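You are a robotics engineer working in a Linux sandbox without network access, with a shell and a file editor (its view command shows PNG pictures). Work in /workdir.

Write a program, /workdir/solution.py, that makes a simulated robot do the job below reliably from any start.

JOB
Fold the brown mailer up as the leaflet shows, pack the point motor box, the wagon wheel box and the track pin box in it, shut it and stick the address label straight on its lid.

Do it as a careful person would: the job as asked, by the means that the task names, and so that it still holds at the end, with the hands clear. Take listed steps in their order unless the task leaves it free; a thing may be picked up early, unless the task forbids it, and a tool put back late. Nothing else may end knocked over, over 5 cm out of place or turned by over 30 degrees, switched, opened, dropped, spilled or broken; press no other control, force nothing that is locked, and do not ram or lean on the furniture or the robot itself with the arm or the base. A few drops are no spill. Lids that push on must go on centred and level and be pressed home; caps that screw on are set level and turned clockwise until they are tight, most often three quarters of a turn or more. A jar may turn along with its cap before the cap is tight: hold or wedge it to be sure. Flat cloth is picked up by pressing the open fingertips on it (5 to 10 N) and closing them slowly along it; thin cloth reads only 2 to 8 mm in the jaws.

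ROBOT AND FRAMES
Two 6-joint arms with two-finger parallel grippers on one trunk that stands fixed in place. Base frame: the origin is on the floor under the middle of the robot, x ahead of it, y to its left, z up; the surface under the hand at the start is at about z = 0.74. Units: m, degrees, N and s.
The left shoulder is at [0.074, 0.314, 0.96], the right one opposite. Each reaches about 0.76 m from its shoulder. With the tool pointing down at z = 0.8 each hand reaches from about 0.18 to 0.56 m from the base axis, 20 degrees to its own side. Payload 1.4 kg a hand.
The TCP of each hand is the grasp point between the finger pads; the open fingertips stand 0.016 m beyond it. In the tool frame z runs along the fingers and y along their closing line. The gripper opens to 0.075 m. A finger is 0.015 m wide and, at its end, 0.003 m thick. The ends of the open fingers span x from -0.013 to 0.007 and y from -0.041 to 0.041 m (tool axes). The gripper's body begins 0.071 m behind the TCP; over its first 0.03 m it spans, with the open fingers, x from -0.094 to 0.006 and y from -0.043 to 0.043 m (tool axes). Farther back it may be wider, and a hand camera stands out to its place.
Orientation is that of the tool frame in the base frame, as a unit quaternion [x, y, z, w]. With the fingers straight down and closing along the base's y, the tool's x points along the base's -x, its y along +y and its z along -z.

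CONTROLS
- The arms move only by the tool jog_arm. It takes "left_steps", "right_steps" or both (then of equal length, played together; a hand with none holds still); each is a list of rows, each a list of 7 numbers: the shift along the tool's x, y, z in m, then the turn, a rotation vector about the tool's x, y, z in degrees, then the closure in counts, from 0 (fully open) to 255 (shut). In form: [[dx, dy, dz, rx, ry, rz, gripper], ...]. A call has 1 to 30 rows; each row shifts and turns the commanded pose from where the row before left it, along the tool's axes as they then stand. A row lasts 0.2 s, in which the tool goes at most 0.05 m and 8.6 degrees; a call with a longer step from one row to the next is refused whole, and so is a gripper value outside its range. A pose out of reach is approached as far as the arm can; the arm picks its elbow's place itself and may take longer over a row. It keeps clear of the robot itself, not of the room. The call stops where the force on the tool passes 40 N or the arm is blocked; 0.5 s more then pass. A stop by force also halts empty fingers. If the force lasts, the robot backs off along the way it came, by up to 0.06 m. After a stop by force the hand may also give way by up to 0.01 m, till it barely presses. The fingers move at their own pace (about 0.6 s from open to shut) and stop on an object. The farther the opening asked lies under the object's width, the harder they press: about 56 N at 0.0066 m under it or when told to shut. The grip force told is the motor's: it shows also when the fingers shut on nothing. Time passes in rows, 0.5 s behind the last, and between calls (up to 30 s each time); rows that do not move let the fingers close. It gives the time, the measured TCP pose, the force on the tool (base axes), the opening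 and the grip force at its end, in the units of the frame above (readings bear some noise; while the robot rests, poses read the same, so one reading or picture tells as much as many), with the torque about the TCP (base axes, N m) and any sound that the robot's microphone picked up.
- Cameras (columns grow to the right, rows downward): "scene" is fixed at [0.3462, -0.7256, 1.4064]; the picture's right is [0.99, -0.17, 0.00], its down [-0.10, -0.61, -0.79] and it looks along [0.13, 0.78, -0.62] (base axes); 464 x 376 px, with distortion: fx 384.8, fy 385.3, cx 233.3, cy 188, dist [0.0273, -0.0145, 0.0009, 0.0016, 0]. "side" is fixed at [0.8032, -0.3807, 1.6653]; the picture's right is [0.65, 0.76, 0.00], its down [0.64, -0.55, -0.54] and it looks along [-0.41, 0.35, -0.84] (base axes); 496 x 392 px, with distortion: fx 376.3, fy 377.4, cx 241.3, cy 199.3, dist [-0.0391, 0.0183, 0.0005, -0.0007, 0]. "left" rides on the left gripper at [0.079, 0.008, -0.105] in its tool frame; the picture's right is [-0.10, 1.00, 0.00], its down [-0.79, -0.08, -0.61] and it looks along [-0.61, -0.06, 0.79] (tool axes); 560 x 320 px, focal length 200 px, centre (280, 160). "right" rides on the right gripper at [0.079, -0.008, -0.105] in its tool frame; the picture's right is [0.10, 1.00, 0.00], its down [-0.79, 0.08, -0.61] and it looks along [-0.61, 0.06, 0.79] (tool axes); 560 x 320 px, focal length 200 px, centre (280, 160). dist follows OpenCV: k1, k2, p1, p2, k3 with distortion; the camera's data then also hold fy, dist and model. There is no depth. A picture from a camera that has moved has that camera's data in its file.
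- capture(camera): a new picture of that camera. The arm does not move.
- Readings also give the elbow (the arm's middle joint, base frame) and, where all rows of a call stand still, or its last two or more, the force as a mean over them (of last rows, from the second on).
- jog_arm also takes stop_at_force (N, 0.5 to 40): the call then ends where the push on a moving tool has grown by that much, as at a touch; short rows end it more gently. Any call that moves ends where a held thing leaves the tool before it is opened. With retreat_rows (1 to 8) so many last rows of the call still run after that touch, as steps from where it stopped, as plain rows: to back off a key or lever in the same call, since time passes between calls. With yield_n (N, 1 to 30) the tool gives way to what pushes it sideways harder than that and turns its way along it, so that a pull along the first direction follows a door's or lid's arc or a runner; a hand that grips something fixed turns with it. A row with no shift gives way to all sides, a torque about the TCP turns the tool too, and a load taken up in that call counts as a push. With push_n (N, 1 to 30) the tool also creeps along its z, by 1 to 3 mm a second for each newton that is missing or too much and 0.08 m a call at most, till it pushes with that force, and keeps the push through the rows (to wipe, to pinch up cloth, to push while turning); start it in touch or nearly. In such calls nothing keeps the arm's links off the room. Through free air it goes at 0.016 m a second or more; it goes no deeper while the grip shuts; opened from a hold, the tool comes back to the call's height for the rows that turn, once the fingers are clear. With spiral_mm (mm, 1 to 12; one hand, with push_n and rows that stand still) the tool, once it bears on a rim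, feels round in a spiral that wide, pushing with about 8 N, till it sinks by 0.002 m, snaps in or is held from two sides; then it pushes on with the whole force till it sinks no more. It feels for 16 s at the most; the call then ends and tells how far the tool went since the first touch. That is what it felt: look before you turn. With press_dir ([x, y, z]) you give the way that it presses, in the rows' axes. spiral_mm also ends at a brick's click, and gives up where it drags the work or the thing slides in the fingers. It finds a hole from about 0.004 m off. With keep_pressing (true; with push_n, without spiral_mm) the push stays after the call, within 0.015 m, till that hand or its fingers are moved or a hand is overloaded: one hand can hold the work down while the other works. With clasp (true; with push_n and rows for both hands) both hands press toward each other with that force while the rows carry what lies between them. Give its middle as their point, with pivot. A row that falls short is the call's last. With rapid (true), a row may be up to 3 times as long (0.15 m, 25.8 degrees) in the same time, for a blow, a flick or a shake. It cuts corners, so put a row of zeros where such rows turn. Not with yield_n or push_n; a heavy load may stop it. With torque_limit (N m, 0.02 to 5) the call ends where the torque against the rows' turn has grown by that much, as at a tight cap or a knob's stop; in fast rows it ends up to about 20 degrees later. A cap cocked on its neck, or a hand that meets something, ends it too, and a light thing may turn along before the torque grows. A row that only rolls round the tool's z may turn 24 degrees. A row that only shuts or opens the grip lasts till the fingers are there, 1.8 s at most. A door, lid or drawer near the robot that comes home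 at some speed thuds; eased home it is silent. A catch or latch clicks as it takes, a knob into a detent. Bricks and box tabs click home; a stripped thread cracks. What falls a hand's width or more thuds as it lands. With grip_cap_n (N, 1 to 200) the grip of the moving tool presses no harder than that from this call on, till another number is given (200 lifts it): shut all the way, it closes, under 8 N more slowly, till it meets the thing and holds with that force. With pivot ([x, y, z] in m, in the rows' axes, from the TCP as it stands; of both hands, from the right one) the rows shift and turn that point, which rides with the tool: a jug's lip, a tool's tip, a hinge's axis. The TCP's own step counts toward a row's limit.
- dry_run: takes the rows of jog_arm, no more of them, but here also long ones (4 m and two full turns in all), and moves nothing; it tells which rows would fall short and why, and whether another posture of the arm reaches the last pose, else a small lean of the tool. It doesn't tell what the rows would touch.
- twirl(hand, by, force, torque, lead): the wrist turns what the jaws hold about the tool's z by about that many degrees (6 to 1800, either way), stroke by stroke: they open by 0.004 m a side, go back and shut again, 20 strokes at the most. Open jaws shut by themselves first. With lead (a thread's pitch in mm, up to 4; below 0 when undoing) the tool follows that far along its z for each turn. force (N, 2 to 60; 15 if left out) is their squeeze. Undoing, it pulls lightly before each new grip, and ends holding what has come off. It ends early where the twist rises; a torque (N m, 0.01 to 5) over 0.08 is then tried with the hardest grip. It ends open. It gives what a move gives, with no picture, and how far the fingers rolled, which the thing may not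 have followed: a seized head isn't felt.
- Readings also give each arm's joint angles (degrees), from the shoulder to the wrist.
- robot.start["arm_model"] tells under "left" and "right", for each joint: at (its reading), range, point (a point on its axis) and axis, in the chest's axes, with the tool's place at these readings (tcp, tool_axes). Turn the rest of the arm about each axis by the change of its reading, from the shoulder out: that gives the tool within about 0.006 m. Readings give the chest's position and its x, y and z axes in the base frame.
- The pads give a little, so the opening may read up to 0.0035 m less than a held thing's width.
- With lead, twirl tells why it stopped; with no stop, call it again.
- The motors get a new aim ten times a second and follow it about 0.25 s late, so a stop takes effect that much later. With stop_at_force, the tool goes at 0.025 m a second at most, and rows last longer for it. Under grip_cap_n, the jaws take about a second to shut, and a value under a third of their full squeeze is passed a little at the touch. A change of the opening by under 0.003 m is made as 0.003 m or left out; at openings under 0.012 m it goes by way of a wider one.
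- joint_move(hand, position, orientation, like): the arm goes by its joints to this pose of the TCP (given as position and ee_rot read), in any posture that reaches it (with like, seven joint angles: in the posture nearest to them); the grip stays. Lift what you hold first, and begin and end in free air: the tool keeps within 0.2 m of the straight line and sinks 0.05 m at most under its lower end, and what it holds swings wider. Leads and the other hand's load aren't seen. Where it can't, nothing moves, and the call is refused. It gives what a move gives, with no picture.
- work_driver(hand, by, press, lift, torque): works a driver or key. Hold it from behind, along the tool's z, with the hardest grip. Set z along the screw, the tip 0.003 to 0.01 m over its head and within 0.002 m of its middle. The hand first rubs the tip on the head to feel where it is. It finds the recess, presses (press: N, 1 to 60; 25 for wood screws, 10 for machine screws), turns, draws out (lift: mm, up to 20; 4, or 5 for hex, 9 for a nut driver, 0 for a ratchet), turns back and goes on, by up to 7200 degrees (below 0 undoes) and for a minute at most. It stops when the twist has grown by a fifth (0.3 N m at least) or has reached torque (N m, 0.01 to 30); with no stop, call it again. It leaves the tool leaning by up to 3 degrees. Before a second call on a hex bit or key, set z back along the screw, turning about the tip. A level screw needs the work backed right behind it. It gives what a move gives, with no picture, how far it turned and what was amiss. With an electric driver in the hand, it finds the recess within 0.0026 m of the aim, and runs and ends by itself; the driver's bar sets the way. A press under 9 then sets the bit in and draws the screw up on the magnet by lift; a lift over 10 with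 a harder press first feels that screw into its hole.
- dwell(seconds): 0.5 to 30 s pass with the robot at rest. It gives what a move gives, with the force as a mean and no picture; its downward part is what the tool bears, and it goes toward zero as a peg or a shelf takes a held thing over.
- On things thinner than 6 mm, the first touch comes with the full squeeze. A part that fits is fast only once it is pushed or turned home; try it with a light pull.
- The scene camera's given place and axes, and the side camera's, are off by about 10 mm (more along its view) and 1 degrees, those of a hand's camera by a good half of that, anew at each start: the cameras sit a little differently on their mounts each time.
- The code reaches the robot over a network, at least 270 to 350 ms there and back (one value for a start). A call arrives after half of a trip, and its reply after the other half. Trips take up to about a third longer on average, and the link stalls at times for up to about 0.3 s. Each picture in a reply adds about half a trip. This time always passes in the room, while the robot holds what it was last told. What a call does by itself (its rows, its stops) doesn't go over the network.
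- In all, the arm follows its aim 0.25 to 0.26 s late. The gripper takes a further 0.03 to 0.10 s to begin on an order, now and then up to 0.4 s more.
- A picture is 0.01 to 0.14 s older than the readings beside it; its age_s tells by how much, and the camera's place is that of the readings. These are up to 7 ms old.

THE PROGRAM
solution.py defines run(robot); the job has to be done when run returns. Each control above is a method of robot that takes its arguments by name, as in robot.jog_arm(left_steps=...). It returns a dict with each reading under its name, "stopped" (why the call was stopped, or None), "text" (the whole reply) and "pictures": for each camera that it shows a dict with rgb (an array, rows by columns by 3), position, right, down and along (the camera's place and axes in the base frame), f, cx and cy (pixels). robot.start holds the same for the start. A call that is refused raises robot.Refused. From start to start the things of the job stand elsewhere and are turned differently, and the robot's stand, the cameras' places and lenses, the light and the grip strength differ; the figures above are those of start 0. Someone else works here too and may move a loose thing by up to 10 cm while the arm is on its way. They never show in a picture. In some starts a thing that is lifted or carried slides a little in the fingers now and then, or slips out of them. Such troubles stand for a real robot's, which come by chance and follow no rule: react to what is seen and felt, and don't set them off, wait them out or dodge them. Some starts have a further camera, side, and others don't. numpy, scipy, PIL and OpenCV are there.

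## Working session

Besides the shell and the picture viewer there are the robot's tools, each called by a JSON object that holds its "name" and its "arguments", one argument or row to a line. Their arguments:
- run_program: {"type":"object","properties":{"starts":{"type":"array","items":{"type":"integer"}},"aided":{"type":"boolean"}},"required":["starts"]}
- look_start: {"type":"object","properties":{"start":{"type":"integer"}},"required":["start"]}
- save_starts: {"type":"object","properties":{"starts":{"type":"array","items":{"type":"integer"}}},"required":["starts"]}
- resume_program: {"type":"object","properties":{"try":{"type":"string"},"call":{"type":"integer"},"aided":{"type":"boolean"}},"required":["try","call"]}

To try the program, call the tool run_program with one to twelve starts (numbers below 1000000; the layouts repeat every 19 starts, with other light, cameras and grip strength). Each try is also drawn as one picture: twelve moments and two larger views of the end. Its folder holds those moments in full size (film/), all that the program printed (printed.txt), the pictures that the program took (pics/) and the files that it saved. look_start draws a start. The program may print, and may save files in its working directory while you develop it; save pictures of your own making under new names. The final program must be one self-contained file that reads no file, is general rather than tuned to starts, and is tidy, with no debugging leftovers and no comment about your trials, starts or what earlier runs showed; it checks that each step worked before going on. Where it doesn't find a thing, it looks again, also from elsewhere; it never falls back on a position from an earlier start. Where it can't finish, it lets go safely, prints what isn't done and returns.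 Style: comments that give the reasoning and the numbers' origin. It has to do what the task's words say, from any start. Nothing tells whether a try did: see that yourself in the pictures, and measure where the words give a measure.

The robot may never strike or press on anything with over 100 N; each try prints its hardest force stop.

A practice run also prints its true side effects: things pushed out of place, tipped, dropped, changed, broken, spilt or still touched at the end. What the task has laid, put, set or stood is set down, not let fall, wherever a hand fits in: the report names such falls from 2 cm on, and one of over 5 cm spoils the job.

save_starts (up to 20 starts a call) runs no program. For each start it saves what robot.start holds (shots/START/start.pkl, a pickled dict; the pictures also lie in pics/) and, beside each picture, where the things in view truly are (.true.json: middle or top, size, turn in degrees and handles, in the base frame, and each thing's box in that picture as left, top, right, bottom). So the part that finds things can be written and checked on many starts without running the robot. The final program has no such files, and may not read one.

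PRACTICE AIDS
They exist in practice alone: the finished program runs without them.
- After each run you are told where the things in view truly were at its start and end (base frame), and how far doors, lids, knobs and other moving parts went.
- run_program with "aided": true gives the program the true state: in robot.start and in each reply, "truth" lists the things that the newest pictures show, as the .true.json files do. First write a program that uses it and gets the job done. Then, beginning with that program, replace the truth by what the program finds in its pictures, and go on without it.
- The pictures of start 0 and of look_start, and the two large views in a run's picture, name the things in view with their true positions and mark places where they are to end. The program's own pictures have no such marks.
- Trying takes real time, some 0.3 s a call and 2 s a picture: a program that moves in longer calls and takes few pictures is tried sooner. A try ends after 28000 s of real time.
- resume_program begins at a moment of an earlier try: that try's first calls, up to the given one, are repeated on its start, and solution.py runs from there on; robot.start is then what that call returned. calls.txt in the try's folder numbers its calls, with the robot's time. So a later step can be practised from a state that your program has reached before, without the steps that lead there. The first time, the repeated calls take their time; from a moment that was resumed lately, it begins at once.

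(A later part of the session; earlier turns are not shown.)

{"name": "run_program", "arguments": {
  "starts": [20,21,22,23,24,26],
  "aided": true
}}

```text
start 20: the program ran to its end; ended at 915 s after 633 calls; force stops 2, the hardest at 42 N; side effects: none; picture: runs/090_start20/film.png
truly, at the start (base frame, m): brown mailer middle [0.28, 0.033, 0.741], turned -68.0 degrees; point motor box middle [0.298, 0.508, 0.754], turned 14.0 degrees; brown mailer inside top [0.284, 0.034, 0.743], turned -68.0 degrees; wagon wheel box middle [0.318, 0.429, 0.754], turned 14.0 degrees; track pin box middle [0.338, 0.349, 0.754], turned 14.0 degrees; address label middle [0.411, -0.299, 0.815], turned -113.0 degrees; brown mailer front wall middle [0.194, -0.001, 0.741], turned to -0.0 degrees (shut 90.0, open 0.0); brown mailer back wall middle [0.367, 0.067, 0.741], turned to -0.0 degrees (shut 90.0, open 0.0); brown mailer right outer wall middle [0.328, -0.088, 0.741], turned to -0.0 degrees (shut 90.0, open 0.0); brown mailer right front ear middle [0.237, -0.108, 0.741], turned to -0.0 degrees (shut 90.0, open 0.0); brown mailer left outer wall middle [0.232, 0.154, 0.741], turned to -0.0 degrees (shut 90.0, open 0.0); brown mailer left front ear middle [0.153, 0.106, 0.741], turned to -0.0 degrees (shut 90.0, open 0.0); brown mailer right back ear middle [0.408, -0.04, 0.741], turned to 0.0 degrees (shut 90.0, open 0.0); brown mailer right wall top middle [0.343, -0.125, 0.741], turned to 0.0 degrees (shut 90.0, open 0.0); brown mailer left back ear middle [0.323, 0.174, 0.741], turned to 0.0 degrees (shut 90.0, open 0.0); brown mailer left inner wall middle [0.203, 0.227, 0.741], turned to 0.0 degrees (shut 90.0, open 0.0)
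truly, at the end (base frame, m): brown mailer middle [0.303, 0.011, 0.779], turned -90.0 degrees; point motor box middle [0.298, 0.508, 0.754], turned 14.0 degrees; brown mailer inside top [0.307, 0.011, 0.778], turned -90.0 degrees; wagon wheel box middle [0.318, 0.429, 0.754], turned 14.0 degrees; track pin box middle [0.338, 0.349, 0.754], turned 14.0 degrees; address label middle [0.411, -0.299, 0.815], turned -113.0 degrees; order board middle [0.318, 0.431, 0.743], turned 14.0 degrees; brown mailer left wall top middle [0.342, 0.153, 0.823], turned to 15.4 degrees (shut 90.0, open 0.0); brown mailer left inner wall middle [0.362, 0.13, 0.846], turned to 66.3 degrees (shut 90.0, open 0.0); brown mailer left outer wall middle [0.321, 0.128, 0.8], turned to 50.2 degrees (shut 90.0, open 0.0); brown mailer left front ear middle [0.3, 0.102, 0.833], turned to 86.3 degrees (shut 90.0, open 0.0); brown mailer left back ear middle [0.38, 0.101, 0.767], turned to 89.1 degrees (shut 90.0, open 0.0); brown mailer left lid wing middle [0.473, 0.12, 0.742], turned to 0.4 degrees (shut 90.0, open 0.0); brown mailer front wall middle [0.279, 0.011, 0.848], turned to 79.3 degrees (shut 90.0, open 0.0); label feeder middle [0.451, -0.315, 0.777], turned -113.0 degrees; brown mailer back wall middle [0.382, 0.011, 0.742], turned to 41.4 degrees (shut 90.0, open 0.0)
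truly, parts that move: brown mailer front wall turns from 90 (shut) to 0 (open) degrees: -0 at the start, -0 to 152.7 on the way, 79.3 at the end; brown mailer back wall turns from 90 (shut) to 0 (open) degrees: -0 at the start, -0 to 92.4 on the way, 41.4 at the end; brown mailer right outer wall turns from 90 (shut) to 0 (open) degrees: -0 at the start, -0.3 to 2.6 on the way, 0 at the end; brown mailer right front ear turns from 90 (shut) to 0 (open) degrees: -0 at the start, -40.5 to 160.1 on the way, 88.2 at the end; brown mailer left outer wall turns from 90 (shut) to 0 (open) degrees: -0 at the start, -0.8 to 90.4 on the way, 50.2 at the end; brown mailer left front ear turns from 90 (shut) to 0 (open) degrees: -0 at the start, -40.5 to 160.7 on the way, 86.3 at the end; brown mailer right back ear turns from 90 (shut) to 0 (open) degrees: 0 at the start, 0 to 165.4 on the way, 92.4 at the end; brown mailer right wall top turns from 90 (shut) to 0 (open) degrees: 0 at the start, 0 to 1.2 on the way, 0.6 at the end

start 21: the program ran to its end; ended at 1104 s after 812 calls; force stops 1, the hardest at 45 N; side effects: parcel right back ear is still touched; picture: runs/090_start21/film.png
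truly, at the start (base frame, m): brown mailer middle [0.381, -0.021, 0.741], turned -90.0 degrees; point motor box middle [0.488, 0.444, 0.754], turned -35.0 degrees; brown mailer inside top [0.385, -0.021, 0.743], turned -90.0 degrees; wagon wheel box middle [0.441, 0.376, 0.754], turned -35.0 degrees; track pin box middle [0.394, 0.309, 0.754], turned -35.0 degrees; address label middle [0.452, -0.401, 0.815], turned -81.0 degrees; label feeder middle [0.494, -0.394, 0.777], turned -81.0 degrees; brown mailer right inner wall middle [0.381, -0.231, 0.741], turned to 0.0 degrees (shut 90.0, open 0.0); brown mailer right wall top middle [0.381, -0.191, 0.741], turned to 0.0 degrees (shut 90.0, open 0.0); order board middle [0.442, 0.378, 0.743], turned -35.0 degrees; brown mailer right front ear middle [0.29, -0.137, 0.741], turned to -0.0 degrees (shut 90.0, open 0.0); brown mailer right outer wall middle [0.381, -0.151, 0.741], turned to -0.0 degrees (shut 90.0, open 0.0); brown mailer right back ear middle [0.473, -0.137, 0.741], turned to 0.0 degrees (shut 90.0, open 0.0); brown mailer left inner wall middle [0.381, 0.188, 0.741], turned to 0.0 degrees (shut 90.0, open 0.0)
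truly, at the end (base frame, m): brown mailer middle [0.315, -0.041, 0.743], turned -74.0 degrees; point motor box middle [0.492, 0.455, 0.754], turned -35.0 degrees; brown mailer inside top [0.319, -0.04, 0.744], turned -74.0 degrees; wagon wheel box middle [0.445, 0.388, 0.754], turned -35.0 degrees; track pin box middle [0.398, 0.321, 0.754], turned -35.0 degrees; address label middle [0.452, -0.401, 0.815], turned -81.0 degrees; brown mailer right back ear middle [0.37, -0.107, 0.779], turned to 114.7 degrees (shut 90.0, open 0.0); brown mailer left inner wall middle [0.256, 0.159, 0.742], turned to 1.1 degrees (shut 90.0, open 0.0); brown mailer right front ear middle [0.311, -0.136, 0.779], turned to 88.9 degrees (shut 90.0, open 0.0); brown mailer left wall top middle [0.267, 0.122, 0.742], turned to -1.1 degrees (shut 90.0, open 0.0); brown mailer right lid wing middle [0.402, -0.128, 0.872], turned to 0.2 degrees (shut 90.0, open 0.0); brown mailer back wall middle [0.37, -0.025, 0.779], turned to 88.7 degrees (shut 90.0, open 0.0); brown mailer right outer wall middle [0.352, -0.166, 0.744], turned to -0.4 degrees (shut 90.0, open 0.0); brown mailer left outer wall middle [0.278, 0.084, 0.742], turned to 0.9 degrees (shut 90.0, open 0.0); brown mailer lid middle [0.371, -0.023, 0.871], turned to 0.7 degrees (shut 90.0, open 0.0); brown mailer right wall top middle [0.363, -0.204, 0.744], turned to 0.6 degrees (shut 90.0, open 0.0)
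truly, parts that move: brown mailer right inner wall turns from 90 (shut) to 0 (open) degrees: 0 at the start, -0.1 to 0 on the way, -0.1 at the end; brown mailer right wall top turns from 90 (shut) to 0 (open) degrees: 0 at the start, 0 to 1.1 on the way, 0.6 at the end; brown mailer right front ear turns from 90 (shut) to 0 (open) degrees: -0 at the start, -74.6 to 161.8 on the way, 88.9 at the end; brown mailer right outer wall turns from 90 (shut) to 0 (open) degrees: -0 at the start, -0.4 to 0.2 on the way, -0.4 at the end; brown mailer right back ear turns from 90 (shut) to 0 (open) degrees: 0 at the start, 0 to 166.6 on the way, 114.7 at the end; brown mailer left inner wall turns from 90 (shut) to 0 (open) degrees: 0 at the start, -0.1 to 11.2 on the way, 1.1 at the end; brown mailer left wall top turns from 90 (shut) to 0 (open) degrees: 0 at the start, -1.4 to 1.3 on the way, -1.1 at the end; brown mailer left front ear turns from 90 (shut) to 0 (open) degrees: -0 at the start, -74.6 to 161 on the way, 89.3 at the end

start 22: the program ran to its end; ended at 1654 s after 1121 calls; force stops 0; side effects: none; picture: runs/090_start22/film.png
truly, at the start (base frame, m): brown mailer middle [0.43, -0.065, 0.741], turned -92.0 degrees; point motor box middle [0.617, 0.411, 0.754], turned 9.0 degrees; brown mailer inside top [0.434, -0.065, 0.743], turned -92.0 degrees; wagon wheel box middle [0.631, 0.33, 0.754], turned 9.0 degrees; track pin box middle [0.644, 0.249, 0.754], turned 9.0 degrees; address label middle [0.527, -0.446, 0.815], turned -95.0 degrees; brown mailer right front ear middle [0.333, -0.177, 0.741], turned to -0.0 degrees (shut 90.0, open 0.0); brown mailer front wall middle [0.337, -0.062, 0.741], turned to 0.0 degrees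 (shut 90.0, open 0.0); brown mailer right outer wall middle [0.424, -0.195, 0.741], turned to -0.0 degrees (shut 90.0, open 0.0); brown mailer right wall top middle [0.423, -0.235, 0.741], turned to 0.0 degrees (shut 90.0, open 0.0); brown mailer left front ear middle [0.343, 0.054, 0.741], turned to -0.0 degrees (shut 90.0, open 0.0); brown mailer right inner wall middle [0.421, -0.274, 0.741], turned to 0.0 degrees (shut 90.0, open 0.0); brown mailer right back ear middle [0.517, -0.184, 0.741], turned to 0.0 degrees (shut 90.0, open 0.0); brown mailer back wall middle [0.523, -0.069, 0.741], turned to -0.0 degrees (shut 90.0, open 0.0); brown mailer left outer wall middle [0.435, 0.065, 0.741], turned to -0.0 degrees (shut 90.0, open 0.0); brown mailer left wall top middle [0.436, 0.105, 0.741], turned to 0.0 degrees (shut 90.0, open 0.0)
truly, at the end (base frame, m): address label middle [0.538, -0.448, 0.815], turned -90.0 degrees; brown mailer lid middle [0.482, -0.006, 0.812], turned to 91.4 degrees (shut 90.0, open 0.0); brown mailer right wall top middle [0.478, -0.097, 0.815], turned to 88.9 degrees (shut 90.0, open 0.0); brown mailer right lid wing middle [0.48, -0.089, 0.785], turned to 89.2 degrees (shut 90.0, open 0.0); brown mailer tuck flap middle [0.428, -0.004, 0.777], turned to 88.3 degrees (shut 90.0, open 0.0); brown mailer front wall middle [0.425, -0.004, 0.778], turned to 89.3 degrees (shut 90.0, open 0.0); brown mailer right inner wall middle [0.478, -0.093, 0.779], turned to 90.5 degrees (shut 90.0, open 0.0); brown mailer back wall middle [0.537, -0.008, 0.778], turned to 91.0 degrees (shut 90.0, open 0.0); brown mailer right outer wall middle [0.478, -0.1, 0.778], turned to 89.6 degrees (shut 90.0, open 0.0); brown mailer left wall top middle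 [0.485, 0.084, 0.815], turned to 89.4 degrees (shut 90.0, open 0.0); brown mailer left lid wing middle [0.487, 0.076, 0.785], turned to 89.2 degrees (shut 90.0, open 0.0); brown mailer left inner wall middle [0.485, 0.08, 0.779], turned to 90.0 degrees (shut 90.0, open 0.0); brown mailer left outer wall middle [0.485, 0.087, 0.778], turned to 89.6 degrees (shut 90.0, open 0.0); order board middle [0.633, 0.333, 0.743], turned 8.0 degrees; mailer leaflet middle [0.901, -0.072, 0.873], turned -97.0 degrees
truly, parts that move: brown mailer right front ear turns from 90 (shut) to 0 (open) degrees: -0 at the start, -67.7 to 161.3 on the way, 89.5 at the end; brown mailer front wall turns from 90 (shut) to 0 (open) degrees: 0 at the start, 0 to 160.6 on the way, 89.3 at the end; brown mailer right outer wall turns from 90 (shut) to 0 (open) degrees: -0 at the start, -1.7 to 90.3 on the way, 89.6 at the end; brown mailer right wall top turns from 90 (shut) to 0 (open) degrees: 0 at the start, -2.3 to 98.6 on the way, 88.9 at the end; brown mailer left front ear turns from 90 (shut) to 0 (open) degrees: -0 at the start, -34.5 to 159.5 on the way, 89.5 at the end; brown mailer right inner wall turns from 90 (shut) to 0 (open) degrees: 0 at the start, -0.1 to 110.6 on the way, 90.5 at the end; brown mailer right back ear turns from 90 (shut) to 0 (open) degrees: 0 at the start, 0 to 164.4 on the way, 89.5 at the end; brown mailer back wall turns from 90 (shut) to 0 (open) degrees: -0 at the start, -0 to 92.4 on the way, 91 at the end

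start 23: the program ran to its end; ended at 1279 s after 947 calls; force stops 0; side effects: none; picture: runs/090_start23/film.png
truly, at the start (base frame, m): brown mailer middle [0.418, -0.017, 0.741], turned -97.0 degrees; point motor box middle [0.698, 0.307, 0.754], turned -145.0 degrees; brown mailer inside top [0.422, -0.017, 0.743], turned -97.0 degrees; wagon wheel box middle [0.651, 0.374, 0.754], turned -145.0 degrees; track pin box middle [0.604, 0.441, 0.754], turned -145.0 degrees; address label middle [0.53, -0.363, 0.815], turned -89.0 degrees; brown mailer left front ear middle [0.342, 0.109, 0.741], turned to -0.0 degrees (shut 90.0, open 0.0); brown mailer left inner wall middle [0.444, 0.19, 0.741], turned to 0.0 degrees (shut 90.0, open 0.0); brown mailer left wall top middle [0.439, 0.152, 0.741], turned to 0.0 degrees (shut 90.0, open 0.0); brown mailer left outer wall middle [0.434, 0.112, 0.741], turned to -0.0 degrees (shut 90.0, open 0.0); brown mailer front wall middle [0.326, -0.005, 0.741], turned to 0.0 degrees (shut 90.0, open 0.0); brown mailer left back ear middle [0.523, 0.086, 0.741], turned to 0.0 degrees (shut 90.0, open 0.0); brown mailer right inner wall middle [0.392, -0.224, 0.741], turned to 0.0 degrees (shut 90.0, open 0.0); brown mailer right wall top middle [0.397, -0.185, 0.741], turned to 0.0 degrees (shut 90.0, open 0.0); brown mailer back wall middle [0.51, -0.029, 0.741], turned to -0.0 degrees (shut 90.0, open 0.0); label feeder middle [0.573, -0.362, 0.777], turned -89.0 degrees
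truly, at the end (base frame, m): brown mailer middle [0.481, -0.013, 0.741], turned -90.0 degrees; point motor box middle [0.484, -0.013, 0.751], turned -179.0 degrees; brown mailer inside top [0.485, -0.013, 0.743], turned -90.0 degrees; wagon wheel box middle [0.491, -0.013, 0.768], turned -180.0 degrees; track pin box middle [0.5, -0.014, 0.784], turned -180.0 degrees; address label middle [0.53, -0.363, 0.815], turned -89.0 degrees; brown mailer lid middle [0.541, -0.012, 0.869], turned to -1.5 degrees (shut 90.0, open 0.0); brown mailer left wall top middle [0.481, 0.077, 0.815], turned to 81.3 degrees (shut 90.0, open 0.0); brown mailer tuck flap middle [0.545, -0.012, 0.957], turned to 0.0 degrees (shut 90.0, open 0.0); brown mailer left lid wing middle [0.541, 0.097, 0.869], turned to -1.6 degrees (shut 90.0, open 0.0); brown mailer left inner wall middle [0.481, 0.074, 0.78], turned to 98.1 degrees (shut 90.0, open 0.0); brown mailer left outer wall middle [0.481, 0.081, 0.778], turned to 89.7 degrees (shut 90.0, open 0.0); brown mailer front wall middle [0.424, -0.013, 0.778], turned to 89.3 degrees (shut 90.0, open 0.0); brown mailer back wall middle [0.538, -0.012, 0.778], turned to 89.1 degrees (shut 90.0, open 0.0); brown mailer right wall top middle [0.482, -0.103, 0.815], turned to 90.2 degrees (shut 90.0, open 0.0); brown mailer right lid wing middle [0.543, -0.121, 0.869], turned to -1.2 degrees (shut 90.0, open 0.0)
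truly, parts that move: brown mailer left front ear turns from 90 (shut) to 0 (open) degrees: -0 at the start, -32.1 to 160.9 on the way, 89.5 at the end; brown mailer left inner wall turns from 90 (shut) to 0 (open) degrees: 0 at the start, -0.1 to 110.3 on the way, 98.1 at the end; brown mailer left wall top turns from 90 (shut) to 0 (open) degrees: 0 at the start, -2.3 to 98.4 on the way, 81.3 at the end; brown mailer left outer wall turns from 90 (shut) to 0 (open) degrees: -0 at the start, -0.4 to 90.3 on the way, 89.7 at the end; brown mailer front wall turns from 90 (shut) to 0 (open) degrees: 0 at the start, 0 to 157.9 on the way, 89.3 at the end; brown mailer left back ear turns from 90 (shut) to 0 (open) degrees: 0 at the start, 0 to 163 on the way, 89.5 at the end; brown mailer right inner wall turns from 90 (shut) to 0 (open) degrees: 0 at the start, -0.1 to 108 on the way, 89.2 at the end; brown mailer right wall top turns from 90 (shut) to 0 (open) degrees: 0 at the start, -2.3 to 99.2 on the way, 90.2 at the end

start 24: the program ran to its end; ended at 1140 s after 808 calls; force stops 2, the hardest at 49 N; side effects: none; picture: runs/090_start24/film.png
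truly, at the start (base frame, m): brown mailer middle [0.361, -0.071, 0.741], turned -117.0 degrees; point motor box middle [0.461, 0.304, 0.754], turned 51.0 degrees; brown mailer inside top [0.365, -0.072, 0.743], turned -117.0 degrees; wagon wheel box middle [0.525, 0.252, 0.754], turned 51.0 degrees; track pin box middle [0.588, 0.2, 0.754], turned 51.0 degrees; address label middle [0.44, -0.477, 0.815], turned -58.0 degrees; brown mailer right front ear middle [0.227, -0.132, 0.741], turned to -0.0 degrees (shut 90.0, open 0.0); brown mailer right outer wall middle [0.302, -0.186, 0.741], turned to -0.0 degrees (shut 90.0, open 0.0); brown mailer front wall middle [0.279, -0.029, 0.741], turned to 0.0 degrees (shut 90.0, open 0.0); brown mailer right wall top middle [0.284, -0.222, 0.741], turned to 0.0 degrees (shut 90.0, open 0.0); brown mailer right inner wall middle [0.266, -0.257, 0.741], turned to 0.0 degrees (shut 90.0, open 0.0); brown mailer right back ear middle [0.391, -0.215, 0.741], turned to 0.0 degrees (shut 90.0, open 0.0); brown mailer back wall middle [0.444, -0.113, 0.741], turned to -0.0 degrees (shut 90.0, open 0.0); brown mailer left front ear middle [0.332, 0.074, 0.741], turned to -0.0 degrees (shut 90.0, open 0.0); brown mailer left outer wall middle [0.42, 0.045, 0.741], turned to -0.0 degrees (shut 90.0, open 0.0); brown mailer right lid wing middle [0.476, -0.252, 0.741], turned to 0.0 degrees (shut 90.0, open 0.0)
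truly, at the end (base frame, m): brown mailer middle [0.468, -0.028, 0.741], turned -81.0 degrees; point motor box middle [0.461, 0.304, 0.754], turned 51.0 degrees; brown mailer inside top [0.472, -0.027, 0.743], turned -81.0 degrees; wagon wheel box middle [0.525, 0.252, 0.754], turned 51.0 degrees; track pin box middle [0.588, 0.2, 0.754], turned 51.0 degrees; address label middle [0.44, -0.477, 0.815], turned -58.0 degrees; label feeder middle [0.477, -0.454, 0.777], turned -58.0 degrees; order board middle [0.523, 0.253, 0.743], turned 51.0 degrees; brown mailer left wall top middle [0.446, 0.11, 0.802], turned to 38.6 degrees (shut 90.0, open 0.0); brown mailer left inner wall middle [0.451, 0.077, 0.819], turned to 67.6 degrees (shut 90.0, open 0.0); brown mailer left lid wing middle [0.524, 0.092, 0.868], turned to -0.6 degrees (shut 90.0, open 0.0); brown mailer left outer wall middle [0.45, 0.087, 0.77], turned to 51.4 degrees (shut 90.0, open 0.0); brown mailer left front ear middle [0.423, 0.057, 0.777], turned to 89.0 degrees (shut 90.0, open 0.0); brown mailer left back ear middle [0.49, 0.066, 0.78], turned to 92.8 degrees (shut 90.0, open 0.0)
truly, parts that move: brown mailer right front ear turns from 90 (shut) to 0 (open) degrees: -0 at the start, -62 to 162.3 on the way, 89.6 at the end; brown mailer right outer wall turns from 90 (shut) to 0 (open) degrees: -0 at the start, -0.3 to 90.3 on the way, 89.8 at the end; brown mailer front wall turns from 90 (shut) to 0 (open) degrees: 0 at the start, 0 to 159.3 on the way, 89.8 at the end; brown mailer right wall top turns from 90 (shut) to 0 (open) degrees: 0 at the start, -2.9 to 77.8 on the way, 74 at the end; brown mailer right inner wall turns from 90 (shut) to 0 (open) degrees: 0 at the start,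 -0.4 to 111.8 on the way, 105 at the end; brown mailer right back ear turns from 90 (shut) to 0 (open) degrees: 0 at the start, 0 to 162.1 on the way, 89.8 at the end; brown mailer back wall turns from 90 (shut) to 0 (open) degrees: -0 at the start, -0.2 to 92.4 on the way, 82.3 at the end; brown mailer left front ear turns from 90 (shut) to 0 (open) degrees: -0 at the start, -62 to 160.4 on the way, 89 at the end

start 26: the program ran to its end; ended at 954 s after 671 calls; force stops 0; side effects: none; picture: runs/090_start26/film.png
truly, at the start (base frame, m): brown mailer middle [0.294, 0.077, 0.741], turned -78.0 degrees; point motor box middle [0.357, 0.486, 0.754], turned 73.0 degrees; brown mailer inside top [0.298, 0.078, 0.743], turned -78.0 degrees; wagon wheel box middle [0.435, 0.462, 0.754], turned 73.0 degrees; track pin box middle [0.513, 0.438, 0.754], turned 73.0 degrees; address label middle [0.438, -0.267, 0.815], turned -120.0 degrees; brown mailer front wall middle [0.203, 0.058, 0.741], turned to 0.0 degrees (shut 90.0, open 0.0); brown mailer right front ear middle [0.228, -0.055, 0.741], turned to -0.0 degrees (shut 90.0, open 0.0); brown mailer right outer wall middle [0.321, -0.05, 0.741], turned to -0.0 degrees (shut 90.0, open 0.0); brown mailer right wall top middle [0.329, -0.089, 0.741], turned to 0.0 degrees (shut 90.0, open 0.0); brown mailer back wall middle [0.385, 0.097, 0.741], turned to -0.0 degrees (shut 90.0, open 0.0); brown mailer right back ear middle [0.407, -0.016, 0.741], turned to 0.0 degrees (shut 90.0, open 0.0); brown mailer left inner wall middle [0.25, 0.282, 0.741], turned to 0.0 degrees (shut 90.0, open 0.0); brown mailer left wall top middle [0.258, 0.243, 0.741], turned to 0.0 degrees (shut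 90.0, open 0.0); brown mailer right inner wall middle [0.337, -0.127, 0.741], turned to 0.0 degrees (shut 90.0, open 0.0); brown mailer left back ear middle [0.359, 0.209, 0.741], turned to 0.0 degrees (shut 90.0, open 0.0)
truly, at the end (base frame, m): brown mailer middle [0.333, 0.021, 0.777], turned -94.0 degrees; point motor box middle [0.357, 0.486, 0.754], turned 73.0 degrees; brown mailer inside top [0.337, 0.021, 0.775], turned -94.0 degrees; wagon wheel box middle [0.435, 0.462, 0.754], turned 73.0 degrees; track pin box middle [0.513, 0.438, 0.754], turned 73.0 degrees; address label middle [0.438, -0.267, 0.815], turned -120.0 degrees; brown mailer left inner wall middle [0.367, 0.222, 0.801], turned to 15.9 degrees (shut 90.0, open 0.0); brown mailer left wall top middle [0.353, 0.188, 0.787], turned to 2.0 degrees (shut 90.0, open 0.0); brown mailer right inner wall middle [0.319, -0.188, 0.778], turned to -0.0 degrees (shut 90.0, open 0.0); label feeder middle [0.475, -0.289, 0.777], turned -120.0 degrees; order board middle [0.433, 0.463, 0.743], turned 73.0 degrees; brown mailer left outer wall middle [0.346, 0.15, 0.782], turned to 10.5 degrees (shut 90.0, open 0.0); brown mailer right wall top middle [0.322, -0.149, 0.777], turned to 0.6 degrees (shut 90.0, open 0.0); brown mailer left front ear middle [0.334, 0.111, 0.831], turned to 89.3 degrees (shut 90.0, open 0.0); brown mailer right outer wall middle [0.324, -0.109, 0.777], turned to 0.1 degrees (shut 90.0, open 0.0); brown mailer right front ear middle [0.321, -0.072, 0.831], turned to 81.7 degrees (shut 90.0, open 0.0)
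truly, parts that move: brown mailer front wall turns from 90 (shut) to 0 (open) degrees: 0 at the start, 0 to 151 on the way, 84.3 at the end; brown mailer right front ear turns from 90 (shut) to 0 (open) degrees: -0 at the start, -34.8 to 160.2 on the way, 81.7 at the end; brown mailer right outer wall turns from 90 (shut) to 0 (open) degrees: -0 at the start, -0.2 to 1 on the way, 0.1 at the end; brown mailer right wall top turns from 90 (shut) to 0 (open) degrees: 0 at the start, 0 to 0.9 on the way, 0.6 at the end; brown mailer back wall turns from 90 (shut) to 0 (open) degrees: -0 at the start, -0 to 92.4 on the way, 40.9 at the end; brown mailer right back ear turns from 90 (shut) to 0 (open) degrees: 0 at the start, 0 to 164.9 on the way, 89.5 at the end; brown mailer left inner wall turns from 90 (shut) to 0 (open) degrees: 0 at the start, 0 to 38.2 on the way, 15.9 at the end; brown mailer left wall top turns from 90 (shut) to 0 (open) degrees: 0 at the start, -2.4 to 15 on the way, 2 at the end
```

```bash
cd /workdir; cat > ov <<'EOF'
#!/bin/bash
# ov RUN : overview
for d in /workdir/runs/$(printf %03d $((10#$1)))_start${2:-*}; do echo "== $(basename $d): $(grep '^CHECK' $d/log.txt | awk '{printf "%s:%s ",$2,$3}') $(grep '^CHECK' $d/log.txt | tail -1 | awk '{print $4}')"; grep -E '!!|^lib\.|Error|LAG|LOST|crack|thud|passed its|blocked|  label ' $d/log.txt | sed 's/\. / /g; s/  */ /g' | cut -c1-130 | uniq | head -${3:-9}; done
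EOF
chmod +x ov; ./ov 90
```

```text
== 090_start20: cal:33 ears:166 back:329 front:429 twisted:491  808s
 !! raising the back wall: the right hand has shut to 5 mm, not on what it should hold
 STOP 369 stopped in row 2 (left hand): the force on the tool passed its limit at 41 N (the readings are from after the 
 !! folding the front panel: the move was stopped: stopped in row 2 (left hand): the force on the tool passed its limit at 41 N (t
 LAG 378 right [-1 6 16 2 1 0.] [ 0 -1 0.] [35 56 66 50 83 20.]
 LAG 431 right [ 1 0 -13 1 -0 -0.] [ 0 -1 -0.] [-65 2 108 76 69 -90.]
 STOP 623 stopped in row 4 (left hand): the force on the tool passed its limit at 42 N (the readings are from after the 
 !! rolling the left side wall in: the move was stopped: stopped in row 4 (left hand): the force on the tool passed its limit at 4
lib.Defeat: rolling the left side wall in
== 090_start21: cal:37 ears:292 back:462 front:599 twisted:674  1090s
 !! moving the mailer: the move was stopped: left hand out of reach, approached as far as the arm can
 LAG 73 left [ 4 1 25 6 6 -1.] [ 1 1 -0.] [-36 2 100 82 81 -85.]
 LAG 76 left [-27 21 -8 6 6 -1.] [1 1 1.] [ 28 24 130 19 91 35.]
 !! moving the mailer: the move was stopped: right hand out of reach, approached as far as the arm can
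 LAG 112 right [-38 -6 -4 -1 9 1.] [0 0 1.] [ 24 26 128 22 80 27.]
 LAG 180 left [-34 6 -11 1 8 -0.] [-1 2 12.] [ 20 42 101 39 88 26.]
 STOP 495 stopped in row 2 (left hand): the force on the tool passed its limit at 45 N (the readings are from after the 
 !! folding the front panel: the move was stopped: stopped in row 2 (left hand): the force on the tool passed its limit at 45 N (t
 LAG 501 right [ 5 -0 -26 6 -1 -1.] [ 0 0 -1.] [-45 4 109 75 66 -92.]
== 090_start22: cal:41 ears:172 back:286 front:393 twisted:480 left:579 tray:712 motor:812 wheel:853 pin:903 wings:944 tuck:965 shut:1025  1709s
 !! turning the left front ear in: the left hand has shut to 0 mm, not on what it should hold
 STOP 606 stopped in row 6 (right hand): the arm was blocked; the commanded pose is now the measured one
 LAG 616 right [-12 -8 1 -2 3 -0.] [1 1 0.] [ 16 21 131 13 90 11.]
 LAG 714 left [-4 20 2 3 0 7.] [-0 0 0.] [ 37 16 116 34 112 48.]
 !! packing the point motor box: the left arm was stopped on its way: stopped in row 1 (left hand): the held thing left the tool; 
 !! sticking the label on: the fingers have missed it
 label 0 False
 !! sticking the label on: the fingers have missed it
 label 0 False
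== 090_start23: cal:37 ears:211 back:306 front:410 twisted:496 left:590 tray:664 motor:756 wheel:797  1292s
 LAG 88 left [-34 23 -17 6 8 -1.] [ 0 5 16.] [22 43 99 37 92 28.]
 LAG 229 right [13 6 2 1 -3 0.] [-2 -1 -1.] [26 68 35 82 85 20.]
 !! turning the left front ear in: the left hand has shut to 0 mm, not on what it should hold
 NOTE 701 heard thud
 !! packing the point motor box: the left arm was stopped on its way: stopped in row 18 (left hand): the held thing left the tool;
 !! packing the track pin box: the left hand feels nothing to bear on
lib.Defeat: packing the track pin box
== 090_start24: cal:33 ears:209 back:417 front:541 twisted:602 left:680 tray:762  1349s
 !! moving the mailer: the move was stopped: left hand out of reach, approached as far as the arm can
 LAG 63 left [ -1 7 -18 3 13 0.] [ 2 0 -0.] [-17 8 102 76 78 -84.]
 LAG 66 left [-32 27 -18 6 10 -0.] [ 5 6 30.] [ 43 30 121 21 85 -5.]
 LAG 136 right [14 3 11 1 -3 0.] [-1 0 1.] [ 21 30 114 18 81 15.]
 LAG 211 right [40 18 -6 4 -9 0.] [-2 -1 -1.] [24 71 32 75 85 17.]
 LAG 232 right [25 11 -3 3 -7 -0.] [-3 -2 -1.] [24 69 35 75 85 18.]
 LAG 368 right [ 3 4 -10 1 -1 -1.] [0 0 0.] [-61 1 107 68 70 -95.]
 LAG 763 right [ 1 1 -23 2 -1 -0.] [ 1 -2 0.] [-62 3 108 66 69 -96.]
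[780] check LOST {'Rtop': 74, 'Rinner': 105, 'back': 82, 'Linner': 100, 'Ltop': 62}
== 090_start26: cal:33 ears:174 back:366 front:440 twisted:497  802s
 !! rolling the left side wall in: the left hand finds no free way to [307 264 789.]
 !! rolling the left side wall in: the left hand finds no free way to [339 280 789.]
lib.Defeat: rolling the left side wall in
```

```bash
cd /workdir && ls && wc -l src/*.py && cat build && cat mk && cat ov && cat sl
```

```text
__pycache__
build
cal0.pkl
data.py
dev.py
dr.py
e1.py
ed.py
exp_front.py
fing.py
flat.py
h.py
kin.py
lay.py
lay2.py
mk
ops.py
ov
pics
pv.py
runs
shots
show.sh
sl
solution.py
src
src_old
start0
t1.py
t10.py
t11.py
t12.py
t13.py
t14.py
t15.py
t16.py
t17.py
t18.py
t19.py
t2.py
t20.py
t21.py
t22.py
t23.py
t24.py
t25.py
t26.py
t27.py
t28.py
t29.py
t3.py
t30.py
t31.py
t32.py
t33.py
t34.py
t35.py
t36.py
t4.py
t5.py
t6.py
t7.py
t8.py
t9.py
tools.py
v
   210 src/a_geom.py
   364 src/b_arm.py
    58 src/c_mailer.py
   158 src/d2_things.py
   341 src/d_see.py
   106 src/e_room.py
   349 src/f_job.py
   347 src/g_tray.py
   199 src/h_sides.py
   114 src/i_pack.py
   212 src/j_close.py
   115 src/k_label.py
    21 src/l_run.py
  2594 total
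#!/usr/bin/env python3
import glob,re
s=''.join(open(f).read() for f in sorted(glob.glob('/workdir/src/*.py')))
s=''.join(l for l in s.splitlines(True) if not re.search(r'\bB_(LOG|MARK)\(|\.dbg\b',l))
compile(s,'solution.py','exec'); open('/workdir/solution.py','w').write(s); print(len(s.splitlines()),'lines')
#!/usr/bin/env python3
"""mk 'body' | mk RUN_START:tag 'body' [RUN_START:tag 'body' ...]   ('>stage' in a body runs all stages from there on)"""
import sys,re
ST=['survey','fold_ends','fold_sides','pack','close','stick_label']
a=sys.argv[1:]; a=['',a[0]] if len(a)==1 else a
s="import os; os.environ['OPENBLAS_NUM_THREADS']='1'\nimport sys; sys.path.insert(0,'/workdir')\nimport h as H\nfrom h import *\ncv2.setNumThreads(1)\n"; cases=[]
for i,(ck,body) in enumerate(zip(a[::2],a[1::2])):
    body=re.sub(r'>(\w+)(?:\.\.(\w+))?$',lambda m:'\n'.join(f'{x}(job)' for x in ST[ST.index(m[1]):ST.index(m[2] or ST[-1])+1]),body)
    s+=f"def body{i}(job):\n"+''.join('    '+l+'\n' for l in body.split('\n')); p=None
    if ck:
        d,t=ck.split(':'); p=f"/workdir/runs/{d.replace('_','_start')}/ck_{t}.pkl"
        print(d,[l[:22] for l in open(p.rsplit('/',1)[0]+'/log.txt') if l.startswith('CHECK '+t+' ')])
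    cases.append(f"({p!r},body{i})")
open('/workdir/solution.py','w').write(s+f"def run(robot): pick(robot,[{','.join(cases)}])\n")
#!/bin/bash
# ov RUN : overview
for d in /workdir/runs/$(printf %03d $((10#$1)))_start${2:-*}; do echo "== $(basename $d): $(grep '^CHECK' $d/log.txt | awk '{printf "%s:%s ",$2,$3}') $(grep '^CHECK' $d/log.txt | tail -1 | awk '{print $4}')"; grep -E '!!|^lib\.|Error|LAG|LOST|crack|thud|passed its|blocked|  label ' $d/log.txt | sed 's/\. / /g; s/  */ /g' | cut -c1-130 | uniq | head -${3:-9}; done
#!/bin/bash
# sl RUN [n] [start] [grep -v pattern]
for d in /workdir/runs/$(printf %03d $((10#$1)))_start${3:-*}; do echo "== $(basename $d)"; grep -Ev '^ *[~^]|^  File "(/workdir/h|sol)|^    [a-z_.]+(\(| =|$)|^    (raise|return|yield|for|if|try)|^Traceback|^res' $d/log.txt | grep -Ev "${4:-ZZZZ}" | uniq -f1 | sed 's/\. / /g; s/\.\]/]/g; s/  */ /g; s/\[ /[/g' | cut -c1-150 | tail -${2:-30}; done
```

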